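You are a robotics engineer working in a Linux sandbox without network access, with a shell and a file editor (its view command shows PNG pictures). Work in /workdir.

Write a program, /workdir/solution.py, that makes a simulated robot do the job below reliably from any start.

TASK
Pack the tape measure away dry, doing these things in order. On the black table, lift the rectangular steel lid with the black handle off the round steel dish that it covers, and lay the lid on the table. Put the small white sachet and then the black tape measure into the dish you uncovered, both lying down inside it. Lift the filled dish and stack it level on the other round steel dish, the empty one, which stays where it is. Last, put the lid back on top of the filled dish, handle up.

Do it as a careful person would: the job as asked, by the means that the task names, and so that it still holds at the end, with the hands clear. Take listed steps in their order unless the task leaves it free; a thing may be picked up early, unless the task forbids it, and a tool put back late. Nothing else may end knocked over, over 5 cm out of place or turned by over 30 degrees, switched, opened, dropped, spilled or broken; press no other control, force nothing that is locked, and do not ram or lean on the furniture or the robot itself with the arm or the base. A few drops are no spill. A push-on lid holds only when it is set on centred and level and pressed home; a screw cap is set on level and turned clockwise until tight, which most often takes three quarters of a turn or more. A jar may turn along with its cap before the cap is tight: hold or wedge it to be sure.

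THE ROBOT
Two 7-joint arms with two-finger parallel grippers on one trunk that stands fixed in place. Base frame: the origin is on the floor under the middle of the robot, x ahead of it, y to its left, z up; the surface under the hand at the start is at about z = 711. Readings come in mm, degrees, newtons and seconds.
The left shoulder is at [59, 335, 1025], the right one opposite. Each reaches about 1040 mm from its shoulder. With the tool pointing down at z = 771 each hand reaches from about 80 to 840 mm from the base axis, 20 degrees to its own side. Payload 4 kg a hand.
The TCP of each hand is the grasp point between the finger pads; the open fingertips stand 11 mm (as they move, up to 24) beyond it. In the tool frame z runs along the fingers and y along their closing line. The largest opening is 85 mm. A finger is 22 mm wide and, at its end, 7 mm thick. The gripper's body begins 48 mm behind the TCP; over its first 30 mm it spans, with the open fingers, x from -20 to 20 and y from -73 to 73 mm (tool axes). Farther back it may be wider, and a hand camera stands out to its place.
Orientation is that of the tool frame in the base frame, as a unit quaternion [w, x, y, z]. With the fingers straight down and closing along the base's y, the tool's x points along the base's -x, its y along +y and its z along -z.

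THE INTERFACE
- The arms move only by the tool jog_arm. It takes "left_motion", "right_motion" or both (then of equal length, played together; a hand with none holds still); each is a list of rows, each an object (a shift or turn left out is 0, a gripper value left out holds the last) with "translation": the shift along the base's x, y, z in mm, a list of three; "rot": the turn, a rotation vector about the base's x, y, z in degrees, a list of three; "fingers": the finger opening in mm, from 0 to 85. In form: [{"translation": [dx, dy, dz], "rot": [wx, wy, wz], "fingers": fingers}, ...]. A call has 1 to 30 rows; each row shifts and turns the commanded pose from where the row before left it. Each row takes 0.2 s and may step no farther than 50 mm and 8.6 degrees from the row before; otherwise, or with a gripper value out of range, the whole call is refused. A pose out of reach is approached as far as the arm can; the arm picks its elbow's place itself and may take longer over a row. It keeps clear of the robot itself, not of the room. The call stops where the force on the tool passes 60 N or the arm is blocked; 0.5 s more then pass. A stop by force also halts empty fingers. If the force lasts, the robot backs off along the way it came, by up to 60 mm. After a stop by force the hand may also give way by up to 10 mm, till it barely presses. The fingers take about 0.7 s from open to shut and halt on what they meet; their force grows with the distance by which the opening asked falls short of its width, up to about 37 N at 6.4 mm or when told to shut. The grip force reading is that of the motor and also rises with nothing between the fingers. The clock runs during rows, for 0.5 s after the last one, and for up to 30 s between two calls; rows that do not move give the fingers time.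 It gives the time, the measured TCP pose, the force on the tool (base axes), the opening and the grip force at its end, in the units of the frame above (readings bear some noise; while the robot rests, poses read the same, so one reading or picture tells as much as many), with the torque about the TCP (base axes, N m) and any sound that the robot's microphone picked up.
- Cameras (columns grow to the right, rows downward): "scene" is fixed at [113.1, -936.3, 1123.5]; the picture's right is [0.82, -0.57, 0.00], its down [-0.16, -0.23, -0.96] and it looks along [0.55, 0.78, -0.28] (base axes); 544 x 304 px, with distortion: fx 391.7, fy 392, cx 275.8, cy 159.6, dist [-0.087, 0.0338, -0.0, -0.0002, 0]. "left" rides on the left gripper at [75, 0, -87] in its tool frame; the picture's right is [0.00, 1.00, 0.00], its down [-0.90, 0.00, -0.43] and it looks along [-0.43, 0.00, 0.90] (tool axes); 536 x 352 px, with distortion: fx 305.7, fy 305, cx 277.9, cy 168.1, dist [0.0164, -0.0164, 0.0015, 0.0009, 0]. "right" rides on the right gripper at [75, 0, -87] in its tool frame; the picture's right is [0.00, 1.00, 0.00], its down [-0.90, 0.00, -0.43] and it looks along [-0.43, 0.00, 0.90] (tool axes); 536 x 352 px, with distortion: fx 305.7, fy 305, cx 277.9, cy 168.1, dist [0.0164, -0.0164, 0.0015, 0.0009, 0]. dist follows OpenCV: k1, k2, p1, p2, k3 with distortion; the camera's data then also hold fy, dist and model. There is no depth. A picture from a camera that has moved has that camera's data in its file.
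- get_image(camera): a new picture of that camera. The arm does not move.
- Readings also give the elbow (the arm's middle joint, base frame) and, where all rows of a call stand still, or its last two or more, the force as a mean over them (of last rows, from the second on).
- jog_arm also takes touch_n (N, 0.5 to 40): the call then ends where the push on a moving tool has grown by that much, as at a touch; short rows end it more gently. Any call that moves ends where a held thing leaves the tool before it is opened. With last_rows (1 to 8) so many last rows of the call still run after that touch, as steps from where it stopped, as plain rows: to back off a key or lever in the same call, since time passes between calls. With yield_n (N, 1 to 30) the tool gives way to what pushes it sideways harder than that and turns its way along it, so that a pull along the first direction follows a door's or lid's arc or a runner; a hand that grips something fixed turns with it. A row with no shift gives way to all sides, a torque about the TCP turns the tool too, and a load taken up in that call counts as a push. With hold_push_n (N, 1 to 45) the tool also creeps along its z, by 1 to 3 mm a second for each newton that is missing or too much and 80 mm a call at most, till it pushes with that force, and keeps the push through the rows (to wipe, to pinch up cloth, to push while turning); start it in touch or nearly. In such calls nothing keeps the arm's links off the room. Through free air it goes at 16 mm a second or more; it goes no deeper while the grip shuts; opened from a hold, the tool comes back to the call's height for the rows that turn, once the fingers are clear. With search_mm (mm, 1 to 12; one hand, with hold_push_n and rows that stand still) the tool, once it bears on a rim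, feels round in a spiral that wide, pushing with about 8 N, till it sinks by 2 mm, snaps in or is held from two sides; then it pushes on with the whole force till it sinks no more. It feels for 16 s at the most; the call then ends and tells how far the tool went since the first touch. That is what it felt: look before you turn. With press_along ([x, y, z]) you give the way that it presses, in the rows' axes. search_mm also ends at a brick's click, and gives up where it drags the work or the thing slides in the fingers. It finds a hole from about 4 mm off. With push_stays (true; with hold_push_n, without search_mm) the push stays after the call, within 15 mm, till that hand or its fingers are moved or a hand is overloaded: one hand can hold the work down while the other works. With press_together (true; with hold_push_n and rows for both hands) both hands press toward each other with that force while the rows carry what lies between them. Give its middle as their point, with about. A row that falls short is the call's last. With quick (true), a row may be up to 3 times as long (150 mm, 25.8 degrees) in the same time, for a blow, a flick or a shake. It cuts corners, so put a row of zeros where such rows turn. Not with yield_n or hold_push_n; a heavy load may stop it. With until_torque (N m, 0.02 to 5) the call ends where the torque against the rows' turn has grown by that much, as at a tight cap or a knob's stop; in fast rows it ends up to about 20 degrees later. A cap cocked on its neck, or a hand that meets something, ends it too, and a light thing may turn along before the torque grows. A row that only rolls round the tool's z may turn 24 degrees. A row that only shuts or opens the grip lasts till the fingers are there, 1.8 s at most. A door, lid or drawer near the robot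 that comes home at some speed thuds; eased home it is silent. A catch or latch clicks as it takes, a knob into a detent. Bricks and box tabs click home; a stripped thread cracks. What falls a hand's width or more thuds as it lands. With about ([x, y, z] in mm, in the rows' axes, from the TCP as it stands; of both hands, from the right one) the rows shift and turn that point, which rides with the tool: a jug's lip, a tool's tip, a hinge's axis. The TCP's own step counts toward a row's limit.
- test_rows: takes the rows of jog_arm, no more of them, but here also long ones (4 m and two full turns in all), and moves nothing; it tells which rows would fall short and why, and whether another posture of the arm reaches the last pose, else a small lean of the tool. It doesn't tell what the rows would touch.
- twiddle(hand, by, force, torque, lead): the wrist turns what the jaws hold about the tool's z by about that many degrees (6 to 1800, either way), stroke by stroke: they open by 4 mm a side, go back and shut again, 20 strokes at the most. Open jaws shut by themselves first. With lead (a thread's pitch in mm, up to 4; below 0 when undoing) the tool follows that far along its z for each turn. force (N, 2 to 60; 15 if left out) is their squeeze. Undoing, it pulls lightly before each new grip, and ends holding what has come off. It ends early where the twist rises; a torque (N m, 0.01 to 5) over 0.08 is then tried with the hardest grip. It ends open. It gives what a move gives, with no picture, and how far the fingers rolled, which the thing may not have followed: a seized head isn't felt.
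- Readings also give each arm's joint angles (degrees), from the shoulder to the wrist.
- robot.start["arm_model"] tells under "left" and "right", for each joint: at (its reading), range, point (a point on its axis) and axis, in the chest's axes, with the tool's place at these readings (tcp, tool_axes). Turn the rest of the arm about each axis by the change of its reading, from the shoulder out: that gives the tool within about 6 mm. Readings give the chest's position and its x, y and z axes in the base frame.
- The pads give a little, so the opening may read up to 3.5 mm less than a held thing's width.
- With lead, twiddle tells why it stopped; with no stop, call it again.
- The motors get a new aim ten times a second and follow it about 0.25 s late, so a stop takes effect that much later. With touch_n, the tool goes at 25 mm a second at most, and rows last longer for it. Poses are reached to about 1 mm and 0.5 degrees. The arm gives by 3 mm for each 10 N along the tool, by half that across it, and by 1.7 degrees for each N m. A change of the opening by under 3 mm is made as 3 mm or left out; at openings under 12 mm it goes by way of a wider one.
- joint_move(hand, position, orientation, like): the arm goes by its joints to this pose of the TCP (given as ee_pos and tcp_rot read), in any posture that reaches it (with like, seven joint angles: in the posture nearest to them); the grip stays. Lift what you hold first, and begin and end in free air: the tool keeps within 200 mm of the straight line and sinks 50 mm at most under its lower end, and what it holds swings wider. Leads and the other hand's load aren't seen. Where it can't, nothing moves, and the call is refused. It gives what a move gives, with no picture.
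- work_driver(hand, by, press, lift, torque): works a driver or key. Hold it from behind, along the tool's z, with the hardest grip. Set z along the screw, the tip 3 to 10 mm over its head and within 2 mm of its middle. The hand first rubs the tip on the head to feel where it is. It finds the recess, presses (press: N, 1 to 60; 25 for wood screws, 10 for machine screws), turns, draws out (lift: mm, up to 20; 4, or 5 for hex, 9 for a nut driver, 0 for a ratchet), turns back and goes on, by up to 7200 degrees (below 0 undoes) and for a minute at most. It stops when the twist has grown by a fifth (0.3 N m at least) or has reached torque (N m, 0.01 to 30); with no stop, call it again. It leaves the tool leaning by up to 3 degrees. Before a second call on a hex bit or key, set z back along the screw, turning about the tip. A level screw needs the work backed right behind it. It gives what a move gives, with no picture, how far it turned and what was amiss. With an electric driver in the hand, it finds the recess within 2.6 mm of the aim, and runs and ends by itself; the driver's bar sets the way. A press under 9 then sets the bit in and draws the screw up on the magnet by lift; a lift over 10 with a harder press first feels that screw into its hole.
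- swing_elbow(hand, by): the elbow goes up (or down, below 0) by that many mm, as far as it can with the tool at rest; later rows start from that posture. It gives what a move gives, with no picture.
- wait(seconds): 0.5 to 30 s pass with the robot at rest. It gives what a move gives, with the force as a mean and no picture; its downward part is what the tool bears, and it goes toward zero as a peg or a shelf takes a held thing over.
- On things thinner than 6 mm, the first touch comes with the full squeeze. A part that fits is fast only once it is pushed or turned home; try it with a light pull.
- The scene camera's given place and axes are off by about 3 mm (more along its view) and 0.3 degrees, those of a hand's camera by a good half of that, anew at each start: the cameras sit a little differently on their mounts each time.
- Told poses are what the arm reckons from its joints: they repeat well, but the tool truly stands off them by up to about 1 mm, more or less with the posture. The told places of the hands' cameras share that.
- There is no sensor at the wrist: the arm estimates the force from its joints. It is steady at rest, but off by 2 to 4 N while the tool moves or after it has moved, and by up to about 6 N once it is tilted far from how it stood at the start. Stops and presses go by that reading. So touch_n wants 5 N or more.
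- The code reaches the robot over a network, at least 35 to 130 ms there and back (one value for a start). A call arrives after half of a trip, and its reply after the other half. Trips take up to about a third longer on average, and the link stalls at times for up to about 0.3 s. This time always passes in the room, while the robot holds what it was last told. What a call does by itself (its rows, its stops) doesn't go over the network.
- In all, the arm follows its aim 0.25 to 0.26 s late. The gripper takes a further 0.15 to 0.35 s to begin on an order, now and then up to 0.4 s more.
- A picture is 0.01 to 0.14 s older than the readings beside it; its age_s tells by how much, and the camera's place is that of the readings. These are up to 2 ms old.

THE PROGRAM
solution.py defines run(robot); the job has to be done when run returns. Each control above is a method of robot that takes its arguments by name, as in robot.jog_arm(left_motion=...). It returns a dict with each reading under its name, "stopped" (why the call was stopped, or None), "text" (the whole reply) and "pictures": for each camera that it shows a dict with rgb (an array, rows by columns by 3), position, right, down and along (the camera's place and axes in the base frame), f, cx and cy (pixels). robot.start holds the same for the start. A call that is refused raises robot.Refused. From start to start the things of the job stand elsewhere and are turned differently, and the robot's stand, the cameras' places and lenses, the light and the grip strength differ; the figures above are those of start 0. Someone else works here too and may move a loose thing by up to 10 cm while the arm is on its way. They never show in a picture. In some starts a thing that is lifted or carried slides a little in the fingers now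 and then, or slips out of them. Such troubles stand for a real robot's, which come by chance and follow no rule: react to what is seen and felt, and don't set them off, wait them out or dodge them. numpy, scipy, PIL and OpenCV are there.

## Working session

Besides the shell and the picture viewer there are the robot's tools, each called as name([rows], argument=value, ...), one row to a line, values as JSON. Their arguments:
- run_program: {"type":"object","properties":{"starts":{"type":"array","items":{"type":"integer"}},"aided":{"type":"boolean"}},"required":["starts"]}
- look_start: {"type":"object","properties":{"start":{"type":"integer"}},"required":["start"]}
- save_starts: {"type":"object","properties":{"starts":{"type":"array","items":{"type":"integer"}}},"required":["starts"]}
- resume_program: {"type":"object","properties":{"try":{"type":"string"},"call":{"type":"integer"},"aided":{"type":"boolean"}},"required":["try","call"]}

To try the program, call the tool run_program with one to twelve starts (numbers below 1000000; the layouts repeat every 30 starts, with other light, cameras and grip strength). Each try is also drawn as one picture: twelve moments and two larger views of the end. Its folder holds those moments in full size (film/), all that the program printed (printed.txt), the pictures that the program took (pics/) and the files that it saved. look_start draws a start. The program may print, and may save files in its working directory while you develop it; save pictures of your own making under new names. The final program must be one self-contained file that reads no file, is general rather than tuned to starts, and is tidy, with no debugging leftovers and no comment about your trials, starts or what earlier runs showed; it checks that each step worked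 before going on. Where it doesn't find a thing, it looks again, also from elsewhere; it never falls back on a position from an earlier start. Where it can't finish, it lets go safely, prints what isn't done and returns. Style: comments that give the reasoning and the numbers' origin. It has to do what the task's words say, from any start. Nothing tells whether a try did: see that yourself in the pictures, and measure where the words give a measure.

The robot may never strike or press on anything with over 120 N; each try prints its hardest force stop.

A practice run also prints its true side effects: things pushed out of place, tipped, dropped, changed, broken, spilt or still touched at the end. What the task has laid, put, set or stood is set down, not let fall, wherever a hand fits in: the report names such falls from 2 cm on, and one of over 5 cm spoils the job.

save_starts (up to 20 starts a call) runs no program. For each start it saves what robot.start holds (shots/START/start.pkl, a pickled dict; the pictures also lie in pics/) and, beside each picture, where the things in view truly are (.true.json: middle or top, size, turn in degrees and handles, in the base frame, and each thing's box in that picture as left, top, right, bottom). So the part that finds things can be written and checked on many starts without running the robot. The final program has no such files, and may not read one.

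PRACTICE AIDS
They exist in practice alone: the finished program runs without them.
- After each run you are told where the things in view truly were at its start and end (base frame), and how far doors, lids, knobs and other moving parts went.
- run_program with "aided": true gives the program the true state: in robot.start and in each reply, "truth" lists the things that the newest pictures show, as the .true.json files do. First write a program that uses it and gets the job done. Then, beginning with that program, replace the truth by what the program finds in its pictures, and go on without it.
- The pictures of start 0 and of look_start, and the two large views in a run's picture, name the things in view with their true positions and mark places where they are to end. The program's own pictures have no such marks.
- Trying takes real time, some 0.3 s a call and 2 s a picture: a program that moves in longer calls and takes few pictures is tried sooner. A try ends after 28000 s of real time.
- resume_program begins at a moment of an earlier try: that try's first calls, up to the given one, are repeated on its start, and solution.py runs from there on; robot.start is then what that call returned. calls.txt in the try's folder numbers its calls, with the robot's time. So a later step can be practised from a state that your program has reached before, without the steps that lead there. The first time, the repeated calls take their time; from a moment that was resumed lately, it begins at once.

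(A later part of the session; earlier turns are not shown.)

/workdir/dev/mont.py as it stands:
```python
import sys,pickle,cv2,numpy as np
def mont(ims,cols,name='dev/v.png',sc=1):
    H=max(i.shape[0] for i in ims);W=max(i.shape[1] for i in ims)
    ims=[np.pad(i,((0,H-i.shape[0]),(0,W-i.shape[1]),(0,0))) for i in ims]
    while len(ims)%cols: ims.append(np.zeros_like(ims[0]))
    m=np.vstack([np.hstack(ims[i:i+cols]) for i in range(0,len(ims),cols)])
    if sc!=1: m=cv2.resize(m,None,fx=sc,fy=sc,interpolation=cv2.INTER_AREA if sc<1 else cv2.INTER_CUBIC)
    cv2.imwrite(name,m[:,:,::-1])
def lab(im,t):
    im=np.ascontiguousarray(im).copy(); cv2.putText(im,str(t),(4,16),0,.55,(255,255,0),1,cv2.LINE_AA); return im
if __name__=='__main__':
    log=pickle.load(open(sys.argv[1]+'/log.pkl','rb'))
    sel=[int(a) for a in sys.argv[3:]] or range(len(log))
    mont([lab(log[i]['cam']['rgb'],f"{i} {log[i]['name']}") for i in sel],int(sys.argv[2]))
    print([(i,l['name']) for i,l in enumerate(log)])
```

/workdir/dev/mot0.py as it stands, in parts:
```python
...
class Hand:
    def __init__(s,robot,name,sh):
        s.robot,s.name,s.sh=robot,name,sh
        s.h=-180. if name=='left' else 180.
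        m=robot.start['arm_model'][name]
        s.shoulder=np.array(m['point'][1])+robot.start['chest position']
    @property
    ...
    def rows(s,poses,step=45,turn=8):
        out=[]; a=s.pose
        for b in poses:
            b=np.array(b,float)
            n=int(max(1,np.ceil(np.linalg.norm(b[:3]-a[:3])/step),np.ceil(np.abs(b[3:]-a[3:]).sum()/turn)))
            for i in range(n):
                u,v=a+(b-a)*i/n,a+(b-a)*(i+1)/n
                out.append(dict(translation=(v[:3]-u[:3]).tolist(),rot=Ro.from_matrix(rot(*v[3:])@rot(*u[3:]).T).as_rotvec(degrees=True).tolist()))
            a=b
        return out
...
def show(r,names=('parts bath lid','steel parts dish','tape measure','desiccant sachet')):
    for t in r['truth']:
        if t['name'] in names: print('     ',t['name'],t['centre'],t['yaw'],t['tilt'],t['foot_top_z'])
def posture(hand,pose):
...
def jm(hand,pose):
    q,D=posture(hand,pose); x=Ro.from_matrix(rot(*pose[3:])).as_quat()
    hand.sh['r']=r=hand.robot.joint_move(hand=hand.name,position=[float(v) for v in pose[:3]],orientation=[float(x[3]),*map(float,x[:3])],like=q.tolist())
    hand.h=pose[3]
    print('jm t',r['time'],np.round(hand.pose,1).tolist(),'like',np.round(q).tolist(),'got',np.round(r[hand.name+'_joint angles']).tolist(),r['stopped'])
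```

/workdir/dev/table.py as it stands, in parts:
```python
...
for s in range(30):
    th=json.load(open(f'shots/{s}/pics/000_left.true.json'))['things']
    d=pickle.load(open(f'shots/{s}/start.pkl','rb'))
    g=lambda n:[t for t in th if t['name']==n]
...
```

resume_program(try="005_start20", call=54, aided=true)

```text
start 20: the program ran to its end; ended at 144 s after 37 calls; force stops 0; side effects: none; picture: runs/006_start20/film.png
truly, at the start (base frame, mm): parts bath lid middle [536.0, 63.0, 772.0], turned 90.0 degrees; black card table top [616.0, -66.0, 711.0], turned 90.0 degrees; desiccant sachet middle [891.0, 162.0, 713.0], turned 81.0 degrees; steel parts dish middle [536.0, 63.0, 732.0], turned 90.0 degrees; tape measure middle [465.0, -168.0, 728.0], turned -156.0 degrees; steel parts dish middle [603.0, 291.0, 732.0], turned 175.0 degrees; tape hook middle [442.0, -152.0, 725.0], slid to -0.0 (shut 0.0, open 210.0); tape lock slide middle [457.0, -141.0, 725.0], slid to 0.0 (shut 0.0, open 6.0); test supply middle [513.0, 540.0, 763.0], turned 90.0 degrees; square lock nut middle [329.0, -179.0, 724.0], turned to 180.0 degrees (shut 0.0, open 180.0); yellow square head middle [338.0, -190.0, 721.0], slid to -0.0 (shut -20.0, open 301.0); combination square middle [331.0, -40.0, 717.0], turned 76.0 degrees; mobile phone middle [631.0, -121.0, 716.0], turned 57.0 degrees; short bush bracket middle [327.0, -419.0, 780.0], turned to 0.0 degrees (shut 0.0, open 45.0); red test probe middle [750.0, 497.0, 722.0], turned -90.0 degrees; test supply plug middle [367.0, 670.0, 811.0], turned 90.0 degrees
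truly, at the end (base frame, mm): parts bath lid middle [602.0, 293.0, 790.0], turned 90.0 degrees; black card table top [616.0, -66.0, 711.0], turned 90.0 degrees; steel parts dish middle [603.0, 292.0, 746.0], turned 93.0 degrees; tape measure middle [607.0, 272.0, 756.0], turned 2.0 degrees; steel parts dish middle [603.0, 291.0, 732.0], turned 175.0 degrees; mobile phone middle [631.0, -121.0, 716.0], turned 57.0 degrees; test supply middle [513.0, 540.0, 763.0], turned 90.0 degrees; combination square middle [331.0, -40.0, 717.0], turned 76.0 degrees; test supply power key middle [595.0, 576.0, 738.0], slid to -0.0 (shut 0.0, open 2.0); test supply plug middle [367.0, 670.0, 811.0], turned 90.0 degrees; red test probe middle [750.0, 497.0, 722.0], turned -90.0 degrees; caliper slider middle [903.0, -147.0, 719.0], slid to 55.0 (shut 0.0, open 150.0); yellow square head middle [338.0, -190.0, 721.0], slid to -0.0 (shut -20.0, open 301.0); dial caliper middle [921.0, -155.0, 714.0], turned 10.0 degrees; two-core probe lead middle [682.0, 657.0, 714.0]
truly, parts that move: tape hook slides from 0 (shut) to 210 (open) mm: -0 at the start, -0 to -0 on the way, -0 at the end; tape lock slide slides from 0 (shut) to 6 (open) mm: 0 at the start, 0 to 0 on the way, 0 at the end; square lock nut turns from 0 (shut) to 180 (open) degrees: 180 at the start, 180 to 180 on the way, 180 at the end; yellow square head slides from -20 (shut) to 301 (open) mm: -0 at the start, -0 to -0 on the way, -0 at the end; short bush bracket turns from 0 (shut) to 45 (open) degrees: 0 at the start, 0 to 0 on the way, 0 at the end; far sway bar arm turns from 0 (shut) to 25 (open) degrees: -0 at the start, -0 to -0 on the way, -0 at the end; loom connector turns from -15 (shut) to 60 (open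) degrees: -1.1 at the start, -1.1 to -1.1 on the way, -1.1 at the end; caliper lock screw turns from 0 (shut) to 120 (open) degrees: 0 at the start, 0 to 0 on the way, 0 at the end
16.0, 0.0, 118.0, 0.0, 46.0, 74.0] got [13.0, 16.0, -3.0, 118.0, 1.0, 46.0, 73.0] None
left t 122.6 [389.2, 235.4, 799.6, -90.1, 0.2, 0.0] F [1.4, -0.3, 1.9] T [0.08, 0.03, -0.14] w 40.0 0.0 q [15, 29, -1, 125, 1, 26, 73] None []
left t 123.9 [390.5, 234.8, 750.4, -90.0, -0.4, -0.2] F [0.7, -0.4, 2.5] T [0.18, 0.18, 0.15] w 40.0 0.1 q [16, 37, -1, 126, 2, 18, 72] None []
left t 125.3 [390.5, 234.7, 750.7, -90.1, -0.4, -0.2] F [0.7, -0.2, 2.4] T [0.26, 0.2, 0.18] w 8.8 20.8 q [16, 37, -1, 126, 2, 18, 72] None []
left t 127.1 [391.1, 234.3, 851.8, -90.0, -0.4, -0.2] F [1.2, -0.7, -3.0] T [0.14, 0.12, -0.14] w 8.8 21.4 q [14, 22, -2, 121, 2, 37, 72] None []
left t 129.5 [602.5, 291.4, 849.1, -89.6, 0.1, -0.1] F [-0.9, -0.5, -1.0] T [0.21, -0.06, -0.25] w 8.8 21.0 q [3, 42, -1, 82, 1, 56, 85] None []
left t 133.3 [602.1, 291.1, 812.1, -89.6, 0.1, -0.1] F [-0.9, 0.2, -0.1] T [-0.03, -0.11, -0.17] w 8.8 21.3 q [3, 46, -1, 84, 1, 51, 85] stopped in row 15 (left hand): the force on the tool changed by as much as was asked; the commanded pose now lies on the row's line, as far along as the tool got []
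      parts bath lid [602.0, 292.0, 791.0] 90.0 1 [771.0, 811.0]
      desiccant sachet [594.0, 323.0, 741.0] 84.0 0 [739.0, 743.0]
      steel parts dish [603.0, 292.0, 746.0] 93.0 0 [725.0, 767.0]
      tape measure [607.0, 272.0, 756.0] 2.0 0 [739.0, 772.0]
      steel parts dish [603.0, 291.0, 732.0] 175.0 0 [711.0, 753.0]
left t 134.9 [602.3, 291.2, 812.3, -89.6, 0.1, -0.1] F [-1.0, 0.3, 1.7] T [-0.02, -0.14, -0.2] w 40.0 0.0 q [3, 46, -1, 84, 1, 51, 85] None []
left t 136.9 [602.8, 291.1, 911.2, -89.6, 0.1, -0.1] F [0.1, -0.5, -0.3] T [0.17, 0.12, -0.11] w 40.0 0.0 q [3, 38, -2, 77, 1, 65, 85] None []
      parts bath lid [602.0, 293.0, 790.0] 90.0 4 [766.0, 815.0]
      desiccant sachet [594.0, 323.0, 741.0] 84.0 0 [739.0, 743.0]
      steel parts dish [603.0, 292.0, 746.0] 93.0 0 [725.0, 767.0]
      tape measure [607.0, 272.0, 756.0] 2.0 0 [739.0, 772.0]
      steel parts dish [603.0, 291.0, 732.0] 175.0 0 [711.0, 753.0]
jm t 138.8 [500.0, 400.1, 999.4, -90.0, -0.0, 0.0] like [-9.0, 21.0, 0.0, 89.0, 0.0, 70.0, 99.0] got [-11.0, 21.0, -2.0, 89.0, 1.0, 70.0, 98.0] None
jm t 141.8 [560.2, 0.3, 949.9, 89.8, 29.7, 0.3] like [19.0, 37.0, 0.0, 81.0, -34.0, 57.0, 88.0] got [18.0, 37.0, -2.0, 80.0, -32.0, 57.0, 87.0] None
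right t 143.8 [600.0, 128.9, 789.9, 90.7, 70.3, -0.9] F [5.1, -1.9, -0.6] T [-0.05, 0.15, 0.81] w 64.4 0.0 q [0, 78, -35, 76, -65, 40, 141] None []
```

```bash
cd /workdir; grep -v "dish \[603.0, 29[12].0, 732" runs/006_start20/printed.txt | sed 's/ None \[\]//' | cut -c1-170 | head -33; python3 dev/mont.py runs/006_start20 3 1 2 4 6 9 10
```

```text
dict_keys(['stopped', 'text', 'time', 'left_ee_pos', 'left_tcp_rot', 'left_force', 'left_ft_torque', 'left_width', 'left_grasp_force', 'left_joint angles', 'left_elbow', 
jm t 92.3 [571.9, 128.5, 901.2, -30.2, 0.0, -21.8] like [10.0, 45.0, 0.0, 71.0, -22.0, 73.0, 28.0] got [10.0, 45.0, 0.0, 71.0, -22.0, 73.0, 28.0] None
left t 93.5 [582.0, 144.9, 797.8, -29.8, -0.1, -22.1] F [-0.1, -0.1, 1.7] T [0.04, -0.07, -0.16] w 24.1 0.0 q [8, 53, -1, 74, -22, 63, 34]
  mean [0.2, -0.1, 1.1] [-0.03, 0.05, -0.07]
left t 96.4 [573.2, 131.5, 760.2, -29.8, -0.2, -22.0] F [0.8, -0.1, -0.2] T [-0.21, 0.25, -0.25] w 24.1 0.0 q [9, 56, -2, 77, -23, 58, 34]
left t 98.8 [571.4, 126.6, 745.6, -30.3, 0.3, -22.3] F [1.4, 1.0, 3.3] T [-0.28, 0.24, -0.05] w 24.1 0.4 q [9, 57, -2, 77, -23, 56, 35]
      steel parts dish [536.0, 66.0, 732.0] 91.0 0 [711.0, 753.0]
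      tape measure [541.0, 46.0, 742.0] 0.0 0 [725.0, 758.0]
left t 99.8 [571.3, 127.9, 749.6, -29.8, 0.1, -21.6] F [0.4, -0.6, -0.7] T [-0.25, 0.29, -0.06] w 24.1 0.0 q [9, 57, -2, 78, -23, 56, 34]
left t 101.2 [570.9, 127.9, 749.5, -30.0, -0.0, -21.3] F [-0.8, -0.5, -0.2] T [-0.04, 0.27, -0.13] w 4.8 19.5 q [10, 57, -2, 78, -23, 55, 34]
      steel parts dish [537.0, 65.0, 732.0] 92.0 1 [710.0, 755.0]
      tape measure [542.0, 45.0, 742.0] 1.0 1 [725.0, 759.0]
left t 103.4 [572.0, 128.1, 805.5, -29.9, -0.1, -21.7] F [-1.0, -1.0, -5.9] T [0.18, -0.17, -0.06] w 4.8 19.7 q [10, 52, 1, 76, -24, 62, 33]
  mean [-1.2, -0.8, -5.8] [0.16, -0.19, -0.06]
      steel parts dish [538.0, 65.0, 788.0] 93.0 1 [766.0, 810.0]
      tape measure [544.0, 45.0, 798.0] 2.0 1 [781.0, 815.0]
left t 108.2 [639.4, 353.5, 806.5, -29.9, -0.1, -22.1] F [1.5, -1.0, -5.0] T [0.21, 0.1, 0.09] w 5.2 19.6 q [-10, 61, 2, 55, -18, 80, 47]
      steel parts dish [606.0, 290.0, 789.0] 93.0 1 [767.0, 812.0]
      tape measure [611.0, 271.0, 799.0] 2.0 1 [782.0, 816.0]
left t 112.6 [639.7, 354.4, 777.4, -29.9, -0.2, -22.0] F [-0.2, 0.0, -0.6] T [0.1, 0.26, -0.25] w 5.2 18.7 q [-10, 63, 2, 56, -18, 77, 48] stopped in row 18 (left hand): 
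      steel parts dish [606.0, 291.0, 761.0] 93.0 1 [738.0, 784.0]
      tape measure [612.0, 271.0, 771.0] 2.0 1 [753.0, 788.0]
left t 114.0 [639.7, 353.2, 779.1, -30.0, 0.0, -22.0] F [0.3, -0.7, 2.2] T [-0.1, 0.18, -0.2] w 16.0 0.1 q [-10, 63, 2, 56, -18, 77, 48]
      steel parts dish [606.0, 292.0, 750.0] 92.0 5 [720.0, 779.0]
      tape measure [609.0, 272.0, 759.0] 2.0 5 [739.0, 779.0]
left t 115.9 [650.1, 373.5, 832.7, -29.9, -0.1, -22.0] F [0.0, 0.2, 0.3] T [-0.24, 0.07, -0.14] w 16.0 0.1 q [-12, 61, 2, 49, -18, 86, 47]
      steel parts dish [605.0, 292.0, 749.0] 92.0 4 [722.0, 775.0]
      tape measure [608.0, 273.0, 758.0] 2.0 4 [740.0, 777.0]
left t 117.3 [650.4, 373.3, 913.3, -29.9, -0.1, -21.9] F [0.5, 0.2, 0.8] T [-0.09, 0.18, -0.03] w 16.0 0.0 q [-12, 57, 2, 42, -17, 96, 44]
jm t 121.4 [390.0, 234.9, 900.1, -90.1, 0.1, 0.1] like [16.0, 16.0, 0.0, 118.0, 0.0, 46.0, 74.0] got [13.0, 16.0, -3.0, 118.0, 1.0, 46.0, 73.0] None
left t 122.6 [389.2, 235.4, 799.6, -90.1, 0.2, 0.0] F [1.4, -0.3, 1.9] T [0.08, 0.03, -0.14] w 40.0 0.0 q [15, 29, -1, 125, 1, 26, 73]
left t 123.9 [390.5, 234.8, 750.4, -90.0, -0.4, -0.2] F [0.7, -0.4, 2.5] T [0.18, 0.18, 0.15] w 40.0 0.1 q [16, 37, -1, 126, 2, 18, 72]
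left t 125.3 [390.5, 234.7, 750.7, -90.1, -0.4, -0.2] F [0.7, -0.2, 2.4] T [0.26, 0.2, 0.18] w 8.8 20.8 q [16, 37, -1, 126, 2, 18, 72]
[(0, 'dish'), (1, 'dish shut'), (2, 'dish up'), (3, 'dish over'), (4, 'dish down'), (5, 'dish free'), (6, 'stack'), (7, 'lid over'), (8, 'lid on'), (9, 'end'), (10, 'side')]
```

View /workdir/dev/v.png

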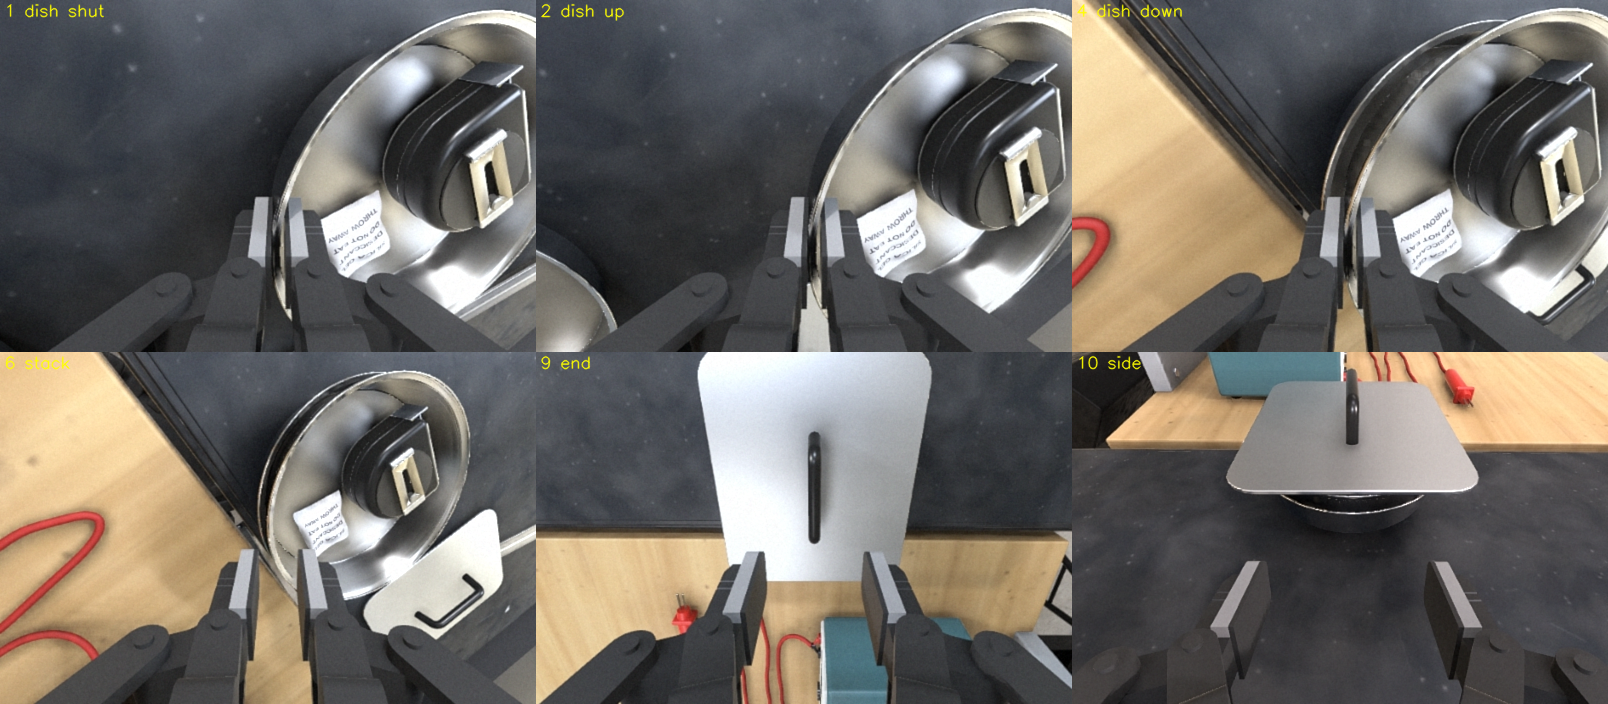

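```bash
mkdir -p /workdir/src; cd /workdir; cat > src/10_head.py <<'E'
"""Pack the tape measure away dry.

The lid goes from its dish to a free patch of the table, the sachet and the tape measure go into
the dish, the dish is nested in the spare one, and the lid goes back on top. Things are found by
fitting their outlines to the hand cameras' pictures; each is looked at again just before it is
gripped and after it is let go, and a step that did not come off is done again.

Units: mm, degrees, N; base frame. A tool pose is [x, y, z, heading, pitch, roll]. With all three
angles 0 the fingers point down and the camera stands out toward +x. The heading turns that about
the vertical, the pitch swings the fingertips toward the camera's side, and the roll swings them
along their closing line.
"""
from dataclasses import dataclass, field, replace

import cv2
import numpy as np
from scipy.spatial.transform import Rotation

# Sizes of the things, measured in the hand cameras' pictures and by touch.
TABLE = 711.0                   # the table's top
LID_SIZE = (182.0, 147.0)       # the handle runs along the long side
LID_PLATE = 10.0                # top of the plate over the lid's foot
LID_BAR = 34.0                  # axis of the handle's bar over the lid's foot
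BAR_WIDTH = 8.0
BAR_HALF = 37.0                 # from the lid's middle to the handle's posts
RIM_R, RIM_Z = 75.0, 42.0       # outer radius and height of a dish's rim
FLOOR_R, FLOOR_Z = 62.5, 14.0   # a dish stands on a foot, so its floor is raised
WALL_LEAN = 22.0                # flare of the wall between floor and rim
SACHET_SIZE = (32.0, 40.0, 4.0)
TAPE_SIZE = (56.0, 54.0, 33.0)  # along the belt clip, across it, height with the clip
TAPE_CASE = 27.0                # height of the case without the clip

UP = np.array([0.0, 0.0, 1.0])


class Trouble(Exception):
    """A step did not go as planned; it may be tried again after a new look."""


def wrap(angle, period=360.0):
    return (angle + period / 2) % period - period / 2


def heading_vector(angle):
    a = np.radians(angle)
    return np.stack([np.cos(a), np.sin(a), np.zeros_like(a)], -1)


def spin(points, angle):
    """Points turned about the z axis; `angle` broadcasts against their leading axes."""
    points = np.asarray(points, float)
    c, s = np.cos(np.radians(angle)), np.sin(np.radians(angle))
    x, y, z = points[..., 0], points[..., 1], points[..., 2]
    return np.stack(np.broadcast_arrays(c * x - s * y, s * x + c * y, z), -1)


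def grid(*axes):
    """All combinations of the given values, one to a row."""
    return np.stack(np.meshgrid(*axes, indexing="ij"), -1).reshape(-1, len(axes)).astype(float)


@dataclass
class Thing:
    """Where a thing is: the middle of its foot, its turn, and its lean as a rotation vector."""
    kind: str
    at: np.ndarray
    yaw: float = 0.0
    lean: np.ndarray = field(default_factory=lambda: np.zeros(2))
    score: float = 0.0

    @property
    def axes(self):
        return (Rotation.from_rotvec([*self.lean, 0], degrees=True)
                * Rotation.from_euler("z", self.yaw, degrees=True)).as_matrix()

    @property
    def tilt(self):
        return float(np.hypot(*self.lean))

    def to_base(self, points):
        return np.asarray(points, float) @ self.axes.T + self.at

    def to_local(self, points):
        return (np.asarray(points, float) - self.at) @ self.axes

    def apart(self, other):
        return float(np.hypot(*(self.at - other.at)[:2]))


E
cat > src/30_arm.py <<'E'
# ---------------------------------------------------------------------------------------------
# The arms
# ---------------------------------------------------------------------------------------------

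TOOL_DOWN = np.diag([1.0, -1.0, -1.0])
CAMERA_AT = np.array([75.0, 0.0, -87.0])        # in the tool frame, as the robot's data give it
CAMERA_ALONG = np.array([-0.43, 0.0, 0.903])
CAMERA_DOWN = np.array([-0.903, 0.0, -0.43])
OPEN = 85.0
CLEAR_Z = TABLE + 140       # an empty hand's TCP passes over all things of the job (up to 105 high)
SWING_Z = TABLE + 215       # a joint move may sink 50 mm and still clears the clutter (133 high)


def tool_axes(pose):
    """Rotation matrices of one or many tool poses."""
    angles = np.asarray(pose, float)[..., 3:6] * [1, -1, 1]
    flat = Rotation.from_euler("ZYX", angles.reshape(-1, 3), degrees=True).as_matrix()
    return (flat @ TOOL_DOWN).reshape(*angles.shape[:-1], 3, 3)


def shifted(pose, by):
    pose = np.array(pose, float)
    pose[..., :3] += by
    return pose


def backed(pose, distance):
    """The pose drawn back along the fingers."""
    return shifted(pose, -distance * tool_axes(pose)[..., 2])


def fingertip(opening):
    """How far the fingertips stand beyond the TCP. They swing on an arc: 11 mm open, 24 shut."""
    swing = np.arcsin(opening / 114.3 - 0.087)
    return 11.0 + 53.8 * (np.cos(swing) - np.cos(np.radians(41.0)))


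class Hand:
    """One arm. Postures are reckoned with the elbow straight up, which every transit restores."""

    def __init__(self, body, name):
        self.body, self.name = body, name
        self.side = 1 if name == "left" else -1
        start = body.robot.start
        model = start["arm_model"][name]
        joints = np.array(model["point"])
        self.shoulder = np.array([*joints[0, :2], joints[1, 2]]) + start["chest position"]
        self.upper = np.linalg.norm(joints[3] - joints[1])
        self.fore = np.linalg.norm(joints[5] - joints[3])
        self.length = np.linalg.norm(model["tcp"] - joints[5])
        self.rest = np.array([420.0, self.side * 400.0, 1010.0, -self.side * 70.0, 0.0, 0.0])

    def read(self, key):
        return self.body.reading[f"{self.name}_{key}"]

    @property
    def opening(self):
        return self.read("width")

    @property
    def pose(self):
        """The measured pose. Of the headings a full turn apart, it is the one that joint 7 tells."""
        w, x, y, z = self.read("tcp_rot")
        axes = Rotation.from_quat([x, y, z, w]).as_matrix()
        heading, pitch, roll = Rotation.from_matrix(axes @ TOOL_DOWN).as_euler("ZYX", degrees=True)
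        at = np.array(self.read("ee_pos"))
        wound = self.bearing(at) - self.side * self.read("joint angles")[6]
        return np.array([*at, wound + wrap(heading - wound), -pitch, roll])

    def bearing(self, points):
        d = np.asarray(points)[..., :2] - self.shoulder[:2]
        return np.degrees(np.arctan2(d[..., 1], d[..., 0]))

    def unwound(self, poses):
        """The same poses with their headings within half a turn of the arm's direction."""
        poses = np.array(poses, float)
        bearing = self.bearing(poses)
        poses[..., 3] = bearing + wrap(poses[..., 3] - bearing)
        return poses

    def posture(self, poses):
        """Joint angles for these poses, and how far the wrist then is from the shoulder."""
        poses = np.asarray(poses, float)
        axes = tool_axes(poses)
        wrist = poses[..., :3] - self.length * axes[..., 2] - self.shoulder
        span = np.linalg.norm(wrist, axis=-1)
        a, b = self.upper, self.fore
        c = np.clip(span, a - b + 1, a + b - 0.01)
        turn = np.arctan2(wrist[..., 1], wrist[..., 0])
        elbow = np.pi - np.arccos((a * a + b * b - c * c) / (2 * a * b))
        lift = np.arccos(wrist[..., 2] / span) - np.arccos((a * a + c * c - b * b) / (2 * a * c))
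        forearm = Rotation.from_euler("ZY", np.stack([turn, lift + elbow], -1).reshape(-1, 2))
        m = np.swapaxes(forearm.as_matrix().reshape(axes.shape), -1, -2) @ axes
        joints = [-self.side * turn, lift, np.zeros_like(turn), elbow,
                  self.side * np.arctan2(m[..., 1, 2], m[..., 0, 2]),
                  np.arccos(np.clip(m[..., 2, 2], -1, 1)),
                  self.side * np.arctan2(-m[..., 2, 1], m[..., 2, 0])]
        return np.degrees(np.stack(joints, -1)), span

    def strain(self, poses):
        """0 for an easy pose, growing toward the joints' ends and the wrist's singular place
        (joint 6 at 0), infinite beyond. The margins leave room for the arm's own elbow drift."""
        q, span = self.posture(poses)
        full = self.upper + self.fore
        total = 0.0
        for value, easy, end in ((span, full - 30, full - 4), (q[..., 3], 128, 141),
                                 (q[..., 5], 35, 12), (q[..., 5], 100, 113),
                                 (np.abs(q[..., 4]), 65, 110), (np.abs(q[..., 6]), 105, 160)):
            part = np.maximum((value - easy) / (end - easy), 0)
            total = total + np.where(part > 1, np.inf, part ** 2)
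        return total

    def path_strain(self, start, ends):
        """The worst strain on the straight ways from one pose to each of the others."""
        share = np.linspace(0, 1, 7)[:, None, None]
        return self.strain(start + share * (np.atleast_2d(ends) - start)).max(0)

    def rows(self, poses, step, turn):
        """jog_arm rows from the present pose through these, of at most `step` mm, `turn` degrees."""
        rows, here = [], self.pose
        for goal in poses:
            change = np.asarray(goal, float) - here
            count = max(np.linalg.norm(change[:3]) / step, np.abs(change[3:]).sum() / turn, 1)
            way = here + np.linspace(0, 1, int(np.ceil(count)) + 1)[:, None] * change
            axes = tool_axes(way)
            turns = Rotation.from_matrix(axes[1:] @ np.swapaxes(axes[:-1], 1, 2))
            rows += [{"translation": t.tolist(), "rot": r.tolist()}
                     for t, r in zip(np.diff(way[:, :3], axis=0), turns.as_rotvec(degrees=True))]
            here = way[-1]
        return rows

    def jog(self, rows, **options):
        """Play the rows; returns why the robot stopped early, or None."""
        for i in range(0, len(rows), 30):
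            stopped = self.body.call("jog_arm", **{f"{self.name}_motion": rows[i:i + 30]}, **options)
            if stopped:
                return stopped
        return None

    def off(self, pose):
        """Distance and angle between the hand and a pose."""
        here = self.pose
        turn = Rotation.from_matrix(tool_axes(pose) @ tool_axes(here).T)
        return np.linalg.norm(here[:3] - pose[:3]), np.degrees(turn.magnitude())

    def move(self, *poses, step=40.0, turn=8.0, opening=None, **options):
        """Go through the poses in straight lines; not arriving is a Trouble."""
        rows = self.rows(poses, step, turn)
        if opening is not None:
            rows[0]["fingers"] = float(opening)
        stopped = self.jog(rows, **options)
        distance, angle = self.off(poses[-1])
        if stopped or distance > 5 or angle > 3:
            raise Trouble(f"the {self.name} hand did not arrive: {stopped or 'out of reach'}")

    def trim(self, pose):
        """Take out the millimetre or two by which a longer move misses."""
        distance, angle = self.off(pose)
        if distance > 0.9 or angle > 0.6:
            self.move(pose)

    def feel(self, pose, force=6.0, step=2.5):
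        """Creep toward the pose until the hand or its load touches something; True if it did.
        The force reading is off by up to 4 N while moving, so `force` has to lie above that."""
        return self.jog(self.rows([pose], step, 2.0), touch_n=force) is not None

    def grip(self, opening):
        self.jog([{"fingers": float(opening)}])

    def follows(self, *poses):
        """Whether the robot's own solver gets through these poses from its present posture."""
        rows = self.rows(poses, 150.0, 25.0)[:30]
        reply = self.body.robot.test_rows(**{f"{self.name}_motion": rows})
        return "fall short" not in reply["text"]

    def raised(self, pose, height):
        """The pose lifted to at least that height, and drawn in as far as the reach then needs."""
        pose = shifted(pose, max(height - pose[2], 0) * UP)
        inward = -heading_vector(self.bearing(pose))
        while self.posture(pose)[1] > self.upper + self.fore - 8:
            pose = shifted(pose, 8 * inward)
        return pose

    def swing_to(self, pose):
        """A joint move to the pose that ends with the elbow up."""
        x, y, z, w = Rotation.from_matrix(tool_axes(pose)).as_quat().tolist()
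        stopped = self.body.call("joint_move", hand=self.name, position=pose[:3].tolist(),
                                 orientation=[w, x, y, z], like=self.posture(pose)[0].tolist())
        if stopped:
            raise Trouble(f"the {self.name} arm was stopped: {stopped}")

    def travel(self, pose, opening=OPEN):
        """Bring the empty hand to a pose, passing over everything on the table."""
        pose, here = self.unwound(pose), self.pose
        drift = np.abs(self.posture(here)[0] - self.read("joint angles"))[[2, 4, 6]].max()
        way = [self.raised(here, CLEAR_Z), self.raised(pose, CLEAR_Z), pose]
        if (drift < 25 and np.abs(pose - here)[3] < 60
                and np.isfinite(self.path_strain(way[0], way[1])[0]) and self.follows(*way)):
            self.move(*way[:1])
            self.move(*way[1:], opening=opening)
            return
        if here[2] < SWING_Z - 5:
            self.jog(self.rows([way[0], self.raised(here, SWING_Z)], 40.0, 8.0))
            if self.pose[2] < CLEAR_Z:
                raise Trouble(f"the {self.name} hand cannot rise")
        self.swing_to(self.raised(pose, SWING_Z))
        self.move(*way[1:], opening=opening)

    def park(self):
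        if self.off(self.rest)[0] > 20:
            self.travel(self.rest)


class Body:
    """The robot with its latest readings."""

    def __init__(self, robot):
        self.robot, self.reading = robot, robot.start
        self.hands = [Hand(self, "left"), Hand(self, "right")]

    def other(self, hand):
        return self.hands[hand is self.hands[0]]

    def call(self, control, **arguments):
        try:
            self.reading = getattr(self.robot, control)(**arguments)
        except self.robot.Refused as refusal:
            raise Trouble(f"{control} was refused: {refusal}") from None
        return self.reading["stopped"]


E
cat > src/40_plan.py <<'E'
# ---------------------------------------------------------------------------------------------
# Choosing grips and places
# ---------------------------------------------------------------------------------------------

APPROACH = 75.0     # from this far back along the fingers the gripped point is in mid-picture
OVER = 14.0         # what is carried passes this far above the highest thing in its way


@dataclass
class Grip:
    """How a kind of thing is held: the opening on the way in, the opening asked for in the grip,
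    the readings that mean it is held, the opening to let go, and the room the hand needs."""
    wide: float
    asked: float
    holds: tuple
    loose: float
    room: float


GRIPS = {
    "lid": Grip(44.0, 0.0, (4.0, 14.0), 36.0, 3.0),
    # Asking for 5 mm under its width holds the sachet without the full squeeze.
    "sachet": Grip(60.0, 27.0, (29.0, 50.0), 50.0, 3.0),
    "tape": Grip(78.0, 0.0, (49.0, 72.0), 68.0, 2.0),
    "dish": Grip(20.0, 0.0, (2.5, 11.0), 16.0, 0.0),
}


def hand_points(opening):
    """Points on the hand's outside, in the tool frame: pads, links, body, wrist and camera."""
    half, tip = opening / 2, fingertip(opening)
    finger = np.vstack([grid([-11, 0, 11], [half, half + 7], tip - np.array([0, 12, 24, 36])),
                        grid([-14, 14], [half + 18], [tip - 42]),
                        grid([-20, 0, 20], [half + 31], [tip - 58, tip - 80])])
    ring = 42 * heading_vector(np.arange(0, 360, 45))
    return np.vstack([finger, finger * [1, -1, 1], grid([-20, 20], [-35, 0, 35], [-48, -63]),
                      ring - 78 * UP, ring - 130 * UP, ring - 190 * UP,
                      CAMERA_AT + grid([-20, 20], [-22, 22], [-15, 15])])


def in_base(poses, points):
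    """Tool-frame points in the base frame, for each pose."""
    poses = np.asarray(poses, float)
    return points @ np.swapaxes(tool_axes(poses), -1, -2) + poses[..., None, :3]


def box_gap(points, length, width, height):
    over = np.abs(points - height / 2 * UP) - np.array([length, width, height]) / 2
    return np.linalg.norm(np.maximum(over, 0), axis=-1) + np.minimum(over.max(-1), 0)


def gap(thing, points):
    """Distance from points to a thing. A dish counts as solid under its wall, not under its floor."""
    p = thing.to_local(points)
    if thing.kind == "dish":
        r, z = np.hypot(p[..., 0], p[..., 1]), p[..., 2]
        wall = np.clip((z - FLOOR_Z) / (RIM_Z - FLOOR_Z), 0, 1) * (RIM_R - FLOOR_R) + FLOOR_R - 2
        beside = np.maximum(wall - r, r - RIM_R)
        return np.where(z > RIM_Z, np.hypot(np.maximum(beside, 0), z - RIM_Z), beside)
    if thing.kind == "lid":
        return np.minimum(box_gap(p, *LID_SIZE, LID_PLATE),
                          box_gap(p, 2 * BAR_HALF + BAR_WIDTH, BAR_WIDTH, LID_BAR + BAR_WIDTH / 2))
    return box_gap(p, *(SACHET_SIZE if thing.kind == "sachet" else TAPE_SIZE))


def crowding(points, things, least, enough=8.0):
    """A cost for each set of points: 0 with `enough` more room than `least`, infinite under it."""
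    room = np.full(points.shape[:-2], np.inf)
    for thing in things:
        room = np.minimum(room, gap(thing, points).min(-1))
    return np.where(room < least, np.inf, np.clip(1 - (room - least) / enough, 0, 1) ** 2)


def pinch_poses(point, angles, width, depth, lowest):
    """Poses that have `point` between the pads, `depth` short of the fingertips, lifted where a
    fingertip's corner would come below the height `lowest`."""
    poses = np.hstack([np.tile(point, (len(angles), 1)), angles])
    poses = backed(poses, fingertip(width) - depth)
    corners = grid([-11, 11], [-width / 2 - 12, width / 2 + 12], [fingertip(width)])
    low = in_base(poses, corners)[..., 2].min(-1)
    return shifted(poses, np.maximum(lowest - low, 0)[:, None] * UP)


def grasps(thing):
    """Poses that grip the thing, each with a cost. Leaning hands reach farther, but cost more."""
    if thing.kind == "lid":
        # Across the bar, which lies 17 mm up the pads so that a small slide does not lose it.
        angles = grid([thing.yaw, thing.yaw + 180], np.arange(0, 51, 5), [0])
        plate = thing.at[2] + LID_PLATE + 4 + 0.5 * thing.tilt
        return (pinch_poses(thing.to_base(LID_BAR * UP), angles, BAR_WIDTH, 17, plate),
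                angles[:, 1] / 30)
    if thing.kind == "sachet":
        # By two opposite edges, fingertips on the table. A pitched finger meets the 4 mm edge
        # with its lower corner only, so that corner goes beside the sachet's middle.
        angles = grid(thing.yaw + np.arange(0, 360, 7.5), [0, *np.arange(15, 61, 3)], [0])
        askew = np.abs(wrap(angles[:, 0] - thing.yaw, 90))
        lengthwise = np.abs(wrap(angles[:, 0] - thing.yaw, 180)) < 45
        pitch = np.radians(angles[:, 1])
        poses = pinch_poses(thing.at, angles, SACHET_SIZE[0], 0, thing.at[2])
        ahead = np.where(pitch > 0, 11 * np.cos(pitch) - 1.5 / np.tan(pitch + 1e-6), 0)
        return (shifted(poses, ahead[:, None] * heading_vector(angles[:, 0])),
                angles[:, 1] / 30 + (askew / 18) ** 2 + 0.3 * lengthwise)
    if thing.kind == "tape":
        # Along the belt clip the pads meet two plain faces. Across it one pad would bear on the
        # lock slide, and on one diagonal on the hook; those are for a tape out of easier reach.
        angles = grid(thing.yaw + np.arange(0, 360, 7.5), np.arange(0, 56, 5), [0, -7, 7, -14, 14])
        closing = wrap(angles[:, 0] - 90 - thing.yaw, 180)
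        awkward = np.interp(closing, [-90, -75, -60, -22, -15, -7, 0, 7, 15, 30, 60, 75, 90],
                            [7, 8, 14, 14, 2, 0.5, 0, 0.5, 2, 8, 9, 8, 7])
        poses = pinch_poses(thing.at + 15 * UP, angles, TAPE_SIZE[0], 11, thing.at[2] + 4)
        return poses, angles[:, 1] / 30 + (angles[:, 2] / 9) ** 2 + awkward
    # The dish by its wall, the pads parallel to it. The filled dish weighs about 5 N, 70 mm from
    # the pads; a weak grip of 20 N bears that moment only over most of the wall's 30 mm.
    where, flip = grid(np.arange(0, 360, 10), [-1, 1]).T
    angles = np.stack([where + 90 * flip, np.zeros_like(where), flip * WALL_LEAN], -1)
    rim = thing.at + (RIM_R - 2) * heading_vector(where) + RIM_Z * UP
    return backed(np.hstack([rim, angles]), fingertip(5.0) - 26), np.zeros(len(where))


def outline(kind):
    """Points round a thing's foot, in its own frame."""
    if kind == "dish":
        return RIM_R * heading_vector(np.arange(0, 360, 15))
    size = {"lid": LID_SIZE, "sachet": SACHET_SIZE, "tape": TAPE_SIZE}[kind]
    points = grid(np.linspace(-1, 1, 5), np.linspace(-1, 1, 5), [0])
    points = points[np.abs(points).max(1) == 1] * [size[0] / 2, size[1] / 2, 0]
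    return np.vstack([points, [31, -33, 0]]) if kind == "tape" else points      # its hook


def goals_at(point):
    """Goals are rows of x, y, z, yaw, cost: here one place, turned any way."""
    return grid(*np.reshape(point, (3, 1)), np.arange(0, 360, 10), [0])


def goals_inside(kind, dish, others):
    """Places on the dish's floor. The tape is higher than the wall, so it must not lie on the
    sachet: the sachet goes toward the wall, and the tape beside it, off the middle, where it
    leaves the lid leaning least and room for a finger at the wall."""
    wanted, radii = (35.0, [28, 35]) if kind == "sachet" else (19.0, [7, 13, 19, 25])
    radius, where, yaw = grid(radii, np.arange(0, 360, 30), np.arange(0, 360, 15)).T
    at = dish.at + radius[:, None] * heading_vector(where) + FLOOR_Z * UP
    foot = spin(outline(kind), yaw[:, None]) + at[:, None] + 2 * UP
    cost = (((radius - wanted) / 10) ** 2 + crowding(foot, [dish], 1.5, 4.0)
            + 2 * crowding(foot, others, 2.0))
    return np.column_stack([at, yaw, cost])[np.isfinite(cost)]


def carried(pose, thing, goals):
    """The tool poses that bring a thing, held at `pose`, to each goal, keeping it level."""
    turn = goals[:, 3] - thing.yaw
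    return np.column_stack([goals[:, :3] + spin(pose[:3] - thing.at, turn), pose[3] + turn,
                            np.tile(pose[4:], (len(goals), 1))])


@dataclass
class Plan:
    cost: float
    hand: Hand
    pick: np.ndarray
    place: np.ndarray
    goal: np.ndarray


def plan_place(hand, pick, thing, goals, others, height):
    """The best goal for a thing that is held at `pick` and carried with its foot at `height`."""
    places = hand.unwound(carried(pick, thing, goals))
    cost = goals[:, 4] + hand.strain(places) + np.abs(places[:, 3] - pick[3]) / 150
    ok = np.flatnonzero(np.isfinite(cost))
    if len(ok):
        grip = GRIPS[thing.kind]
        cost[ok] += crowding(in_base(places[ok], hand_points(grip.loose)), others, grip.room)
        ok = np.argsort(cost)[:60]
        above = shifted(places[ok], (height - goals[ok, 2:3]) * UP)
        total = cost[ok] + hand.path_strain(shifted(pick, (height - thing.at[2]) * UP), above)
        best = np.argmin(total)
        if np.isfinite(total[best]):
            return Plan(total[best], hand, pick, places[ok[best]], goals[ok[best]])
    return None


def plan_transfer(hands, thing, goals, near_pick, near_place, height, extra_cost):
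    """The cheapest hand, grip and goal. Grips are tried from the cheapest on, until one alone
    costs more than the best whole plan so far."""
    grip, options = GRIPS[thing.kind], []
    poses, base_cost = grasps(thing)
    for hand in hands:
        picks = hand.unwound(poses)
        cost = base_cost + np.maximum(hand.strain(picks), hand.strain(backed(picks, APPROACH)))
        picks, cost = picks[np.isfinite(cost)], cost[np.isfinite(cost)]
        if len(picks):
            points = in_base(picks, hand_points(grip.wide))
            cost += crowding(points, near_pick, grip.room) + extra_cost(hand, picks, points)
            options += [(c, hand, p) for c, p in zip(cost, picks) if np.isfinite(c)]
    best = None
    for cost, hand, pick in sorted(options, key=lambda option: option[0]):
        if best and cost >= best.cost:
            break
        plan = plan_place(hand, pick, thing, goals, near_place, height)
        if plan and (not best or cost + plan.cost < best.cost):
            best = replace(plan, cost=cost + plan.cost)
    return best


def view_poses(hand, point, distance, slant):
    """Poses from which the hand's camera has `point` a little above mid-picture, clear of the
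    fingers, from about that distance and that angle off the vertical; each with a cost."""
    angles = grid(np.arange(0, 360, 15), np.arange(-25, 86, 10), np.arange(-45, 46, 15))
    poses = np.hstack([np.zeros((len(angles), 3)), angles])
    axes = tool_axes(poses)
    sight = axes @ (CAMERA_ALONG - 0.12 * CAMERA_DOWN)
    sight /= np.linalg.norm(sight, axis=1, keepdims=True)
    poses[:, :3] = point - distance * sight - axes @ CAMERA_AT
    poses = hand.unwound(poses)
    cost = hand.strain(poses) + ((np.degrees(np.arccos(-sight[:, 2])) - slant) / 12) ** 2
    ok = np.isfinite(cost) & (poses[:, 2] > CLEAR_Z - 15)
    return poses[ok], cost[ok]


def arm_line(hand, poses):
    """Points along the forearm and the hand, for keeping two arms apart."""
    poses = np.atleast_2d(poses)
    q = np.radians(hand.posture(poses)[0])
    elbow = hand.shoulder + hand.upper * (np.cos(q[:, 1:2]) * UP + np.sin(q[:, 1:2])
                                          * heading_vector(np.degrees(-hand.side * q[:, 0])))
    wrist, tcp = backed(poses, hand.length)[:, :3], poses[:, :3]
    share = np.linspace(0, 1, 4)[:, None, None]
    return np.swapaxes(np.concatenate([elbow + share * (wrist - elbow),
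                                       wrist + share * (tcp - wrist)]), 0, 1)


E
cat > dev/plantest.py <<'E'
import pickle,json,time,sys
exec(''.join(open(f'src/{n}.py').read() for n in ('10_head','30_arm','40_plan')))
np.set_printoptions(suppress=True,precision=0,linewidth=200)
class Rb: pass
for s in range(30):
    rb=Rb(); rb.start=pickle.load(open(f'shots/{s}/start.pkl','rb')); B=Body(rb)
    th=json.load(open(f'shots/{s}/pics/000_left.true.json'))['things']
    T=lambda k,t:Thing(k,np.array([*t['centre'][:2],t['foot_top_z'][0]]),t['yaw'])
    g=lambda n,k:[T(k,t) for t in th if t['name']==n]
    lid=g('parts bath lid','lid')[0]; d1,d2=sorted(g('steel parts dish','dish'),key=lambda d:d.apart(lid)); sa=g('desiccant sachet','sachet')[0]; ta=g('tape measure','tape')[0]
    if s==0: print([(h.shoulder,h.upper,h.fore,h.length,h.pose) for h in B.hands])
    t0=time.time(); z=lambda h,p,q:0
    out=[]
    def rep(n,p):
        out.append(f"{n} None" if p is None else f"{n} {p.hand.name[0]} c{p.cost:.1f} {p.pick[3:]}>{p.place[3]:.0f}")
    p=plan_transfer(B.hands,sa,goals_inside('sachet',d1,[]),[d1,d2,ta],[d1,d2,ta],767,z); rep('sa',p)
    sa2=Thing('sachet',p.goal[:3],p.goal[3])
    p=plan_transfer(B.hands,ta,goals_inside('tape',d1,[sa2]),[d1,d2],[d1,d2,sa2],767,z); rep('ta',p)
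    ta2=Thing('tape',p.goal[:3],p.goal[3])
    p=plan_transfer(B.hands,d1,goals_at(d2.at+28*UP),[ta2,d2],[],767,z); rep('di',p)
    p=plan_transfer(B.hands,lid,goals_at(d2.at+61*UP),[],[],790,z); rep('li',p)
    print(s,' | '.join(out),'%.1fs'%(time.time()-t0))
E
python3 dev/plantest.py
```

```text
[(array([  60.,  330., 1025.]), np.float64(420.78324586418603), np.float64(314.42406078415814), np.float64(309.50016155084637), array([ 510.,  187.,  997., -180.,   -0.,    0.])), (array([  60., -330., 1025.]), np.float64(420.8104204983522), np.float64(314.3941157210166), np.float64(309.5007269781446), array([ 501., -213., 1025.,  180.,   -0.,   -0.]))]
0 sa r c1.3 [19. 24.  0.]>0 | ta l c0.6 [-48.   0.   0.]>0 | di l c0.0 [-60.   0.  22.]>-60 | li l c1.2 [-90.  25.   0.]>-30 0.2s
1 sa l c1.2 [-13.  18.   0.]>30 | ta l c0.5 [27.  0.  0.]>30 | di l c0.0 [-40.   0.  22.]>-40 | li l c0.0 [-90.   0.   0.]>-90 0.2s
2 sa r c1.0 [79. 24.  0.]>90 | ta r c1.2 [-48.   0.   0.]>90 | di l c0.0 [-60.   0.  22.]>-60 | li l c1.2 [-90.  25.   0.]>-40 0.3s
3 sa l c3.5 [-43.  51.   0.]>-112 | ta l c0.5 [-83.   0.   0.]>-120 | di l c0.0 [-50.   0.  22.]>-50 | li l c0.0 [-90.   0.   0.]>-90 0.2s
4 sa r c2.3 [39. 42.  0.]>90 | ta l c0.3 [-136.    0.    0.]>-90 | di l c0.0 [-60.   0.  22.]>-60 | li l c0.5 [-90.  10.   0.]>-60 0.2s
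5 sa l c1.0 [-46.  18.   0.]>-90 | ta l c0.9 [-3.  0.  0.]>-90 | di l c0.2 [-60.   0.  22.]>-90 | li l c1.9 [-90.  35.   0.]>-10 0.3s
6 sa l c2.3 [-50.  39.   0.]>-90 | ta l c0.8 [28.  0.  0.]>-90 | di r c0.0 [ 80.   0. -22.]>80 | li l c0.0 [-90.   0.   0.]>-90 0.3s
7 sa r c1.2 [-15.  21.   0.]>-0 | ta l c2.8 [-68.  35.   7.]>-0 | di l c0.0 [-70.   0.  22.]>-70 | li None 0.2s
8 sa l c2.6 [-34.  42.   0.]>-90 | ta l c0.8 [9. 0. 0.]>90 | di l c0.0 [-50.   0.  22.]>-50 | li l c1.3 [-90.  25.   0.]>-20 0.2s
9 sa l c0.5 [-115.    0.    0.]>-120 | ta l c2.3 [4. 0. 0.]>-120 | di l c0.2 [ 10.   0. -22.]>40 | li l c1.4 [-90.  30.   0.]>-30 0.3s
10 sa r c1.3 [-21.  21.   0.]>-0 | ta l c1.3 [-26.  25.   0.]>0 | di l c0.0 [ 40.   0. -22.]>40 | li None 0.3s
11 sa r c1.4 [-40.  18.   0.]>0 | ta l c0.7 [ 2. 20.  0.]>-0 | di l c0.0 [-60.   0.  22.]>-60 | li l c1.2 [-90.  30.   0.]>-90 0.2s
12 sa r c3.8 [28. 48.  0.]>97 | ta r c0.6 [115.   0.   0.]>90 | di l c0.1 [ 20.   0. -22.]>30 | li l c1.1 [-90.  20.   0.]>-30 0.2s
13 sa l c0.9 [23. 15.  0.]>0 | ta l c3.3 [-70.  30.   7.]>8 | di l c0.0 [-70.   0.  22.]>-70 | li None 0.2s
14 sa l c4.0 [19. 51.  0.]>60 | ta r c2.8 [107.   0.   0.]>60 | di l c0.0 [-20.   0.  22.]>-20 | li l c0.0 [-90.   0.   0.]>-90 0.4s
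15 sa l c1.0 [29. 21.  0.]>30 | ta l c0.7 [-73.   0.   0.]>30 | di l c0.0 [-50.   0.  22.]>-50 | li l c1.1 [-90.  20.   0.]>-30 0.2s
16 sa r c1.2 [66. 18.  0.]>30 | ta l c3.1 [10. 30. -7.]>30 | di l c0.0 [-90.   0.  22.]>-90 | li None 0.3s
17 sa l c0.5 [5. 0. 0.]>0 | ta l c2.3 [-30.   0.   0.]>-0 | di l c0.1 [-60.   0.  22.]>-70 | li l c1.7 [-90.  35.   0.]>-30 0.3s
18 sa l c0.5 [-92.   0.   0.]>-90 | ta l c2.3 [34.  0.  0.]>-90 | di l c0.0 [-60.   0.  22.]>-60 | li l c1.2 [-90.  25.   0.]>-40 0.3s
19 sa l c2.2 [-54.  36.   0.]>-90 | ta r c0.8 [-31.   0.   0.]>90 | di l c0.0 [-10.   0.  22.]>-10 | li l c0.0 [-90.   0.   0.]>-90 0.4s
20 sa l c1.4 [-9. 27.  0.]>30 | ta l c0.9 [-66.   0.   0.]>30 | di l c0.0 [-30.   0.  22.]>-30 | li l c0.0 [-90.   0.   0.]>-90 0.2s
21 sa r c1.5 [19. 24.  0.]>-0 | ta r c0.8 [49.  0.  0.]>-0 | di l c0.4 [-60.   0.  22.]>-90 | li l c2.0 [-90.  40.   0.]>-20 0.2s
22 sa l c3.5 [-19.  45.   0.]>-90 | ta l c0.9 [19.  0.  0.]>-90 | di l c0.0 [-60.   0.  22.]>-60 | li l c1.2 [-90.  25.   0.]>-30 0.2s
23 sa l c0.7 [30. 18.  0.]>30 | ta l c1.2 [-103.    0.    0.]>30 | di l c0.0 [-40.   0.  22.]>-40 | li l c0.0 [-90.   0.   0.]>-90 0.2s
24 sa r c1.1 [75. 18.  0.]>30 | ta l c1.9 [11. 40.  0.]>30 | di l c0.0 [-70.   0.  22.]>-70 | li None 0.3s
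25 sa r c0.7 [-0. 15.  0.]>0 | ta l c1.0 [-103.    0.    0.]>0 | di l c0.2 [-60.   0.  22.]>-80 | li l c1.8 [-90.  35.   0.]>-20 0.3s
26 sa r c2.1 [53. 45.  0.]>90 | ta r c0.9 [-1.  0.  0.]>90 | di l c0.2 [-70.   0.  22.]>-80 | li l c1.8 [-90.  35.   0.]>-20 0.3s
27 sa l c0.5 [59.  0.  0.]>60 | ta l c1.6 [-110.    0.    0.]>-120 | di l c0.2 [-60.   0.  22.]>-90 | li l c1.9 [-90.  35.   0.]>-10 0.3s
28 sa l c3.2 [ 6. 48.  0.]>60 | ta l c1.1 [-67.   0.   0.]>60 | di l c0.0 [ -0.   0. -22.]>-0 | li l c0.0 [-90.   0.   0.]>-90 0.2s
29 sa l c1.0 [-51.  15.   0.]>-90 | ta l c1.1 [31.  0.  0.]>-90 | di l c0.0 [ -0.   0. -22.]>-0 | li l c0.0 [-90.   0.   0.]>-90 0.3s
```

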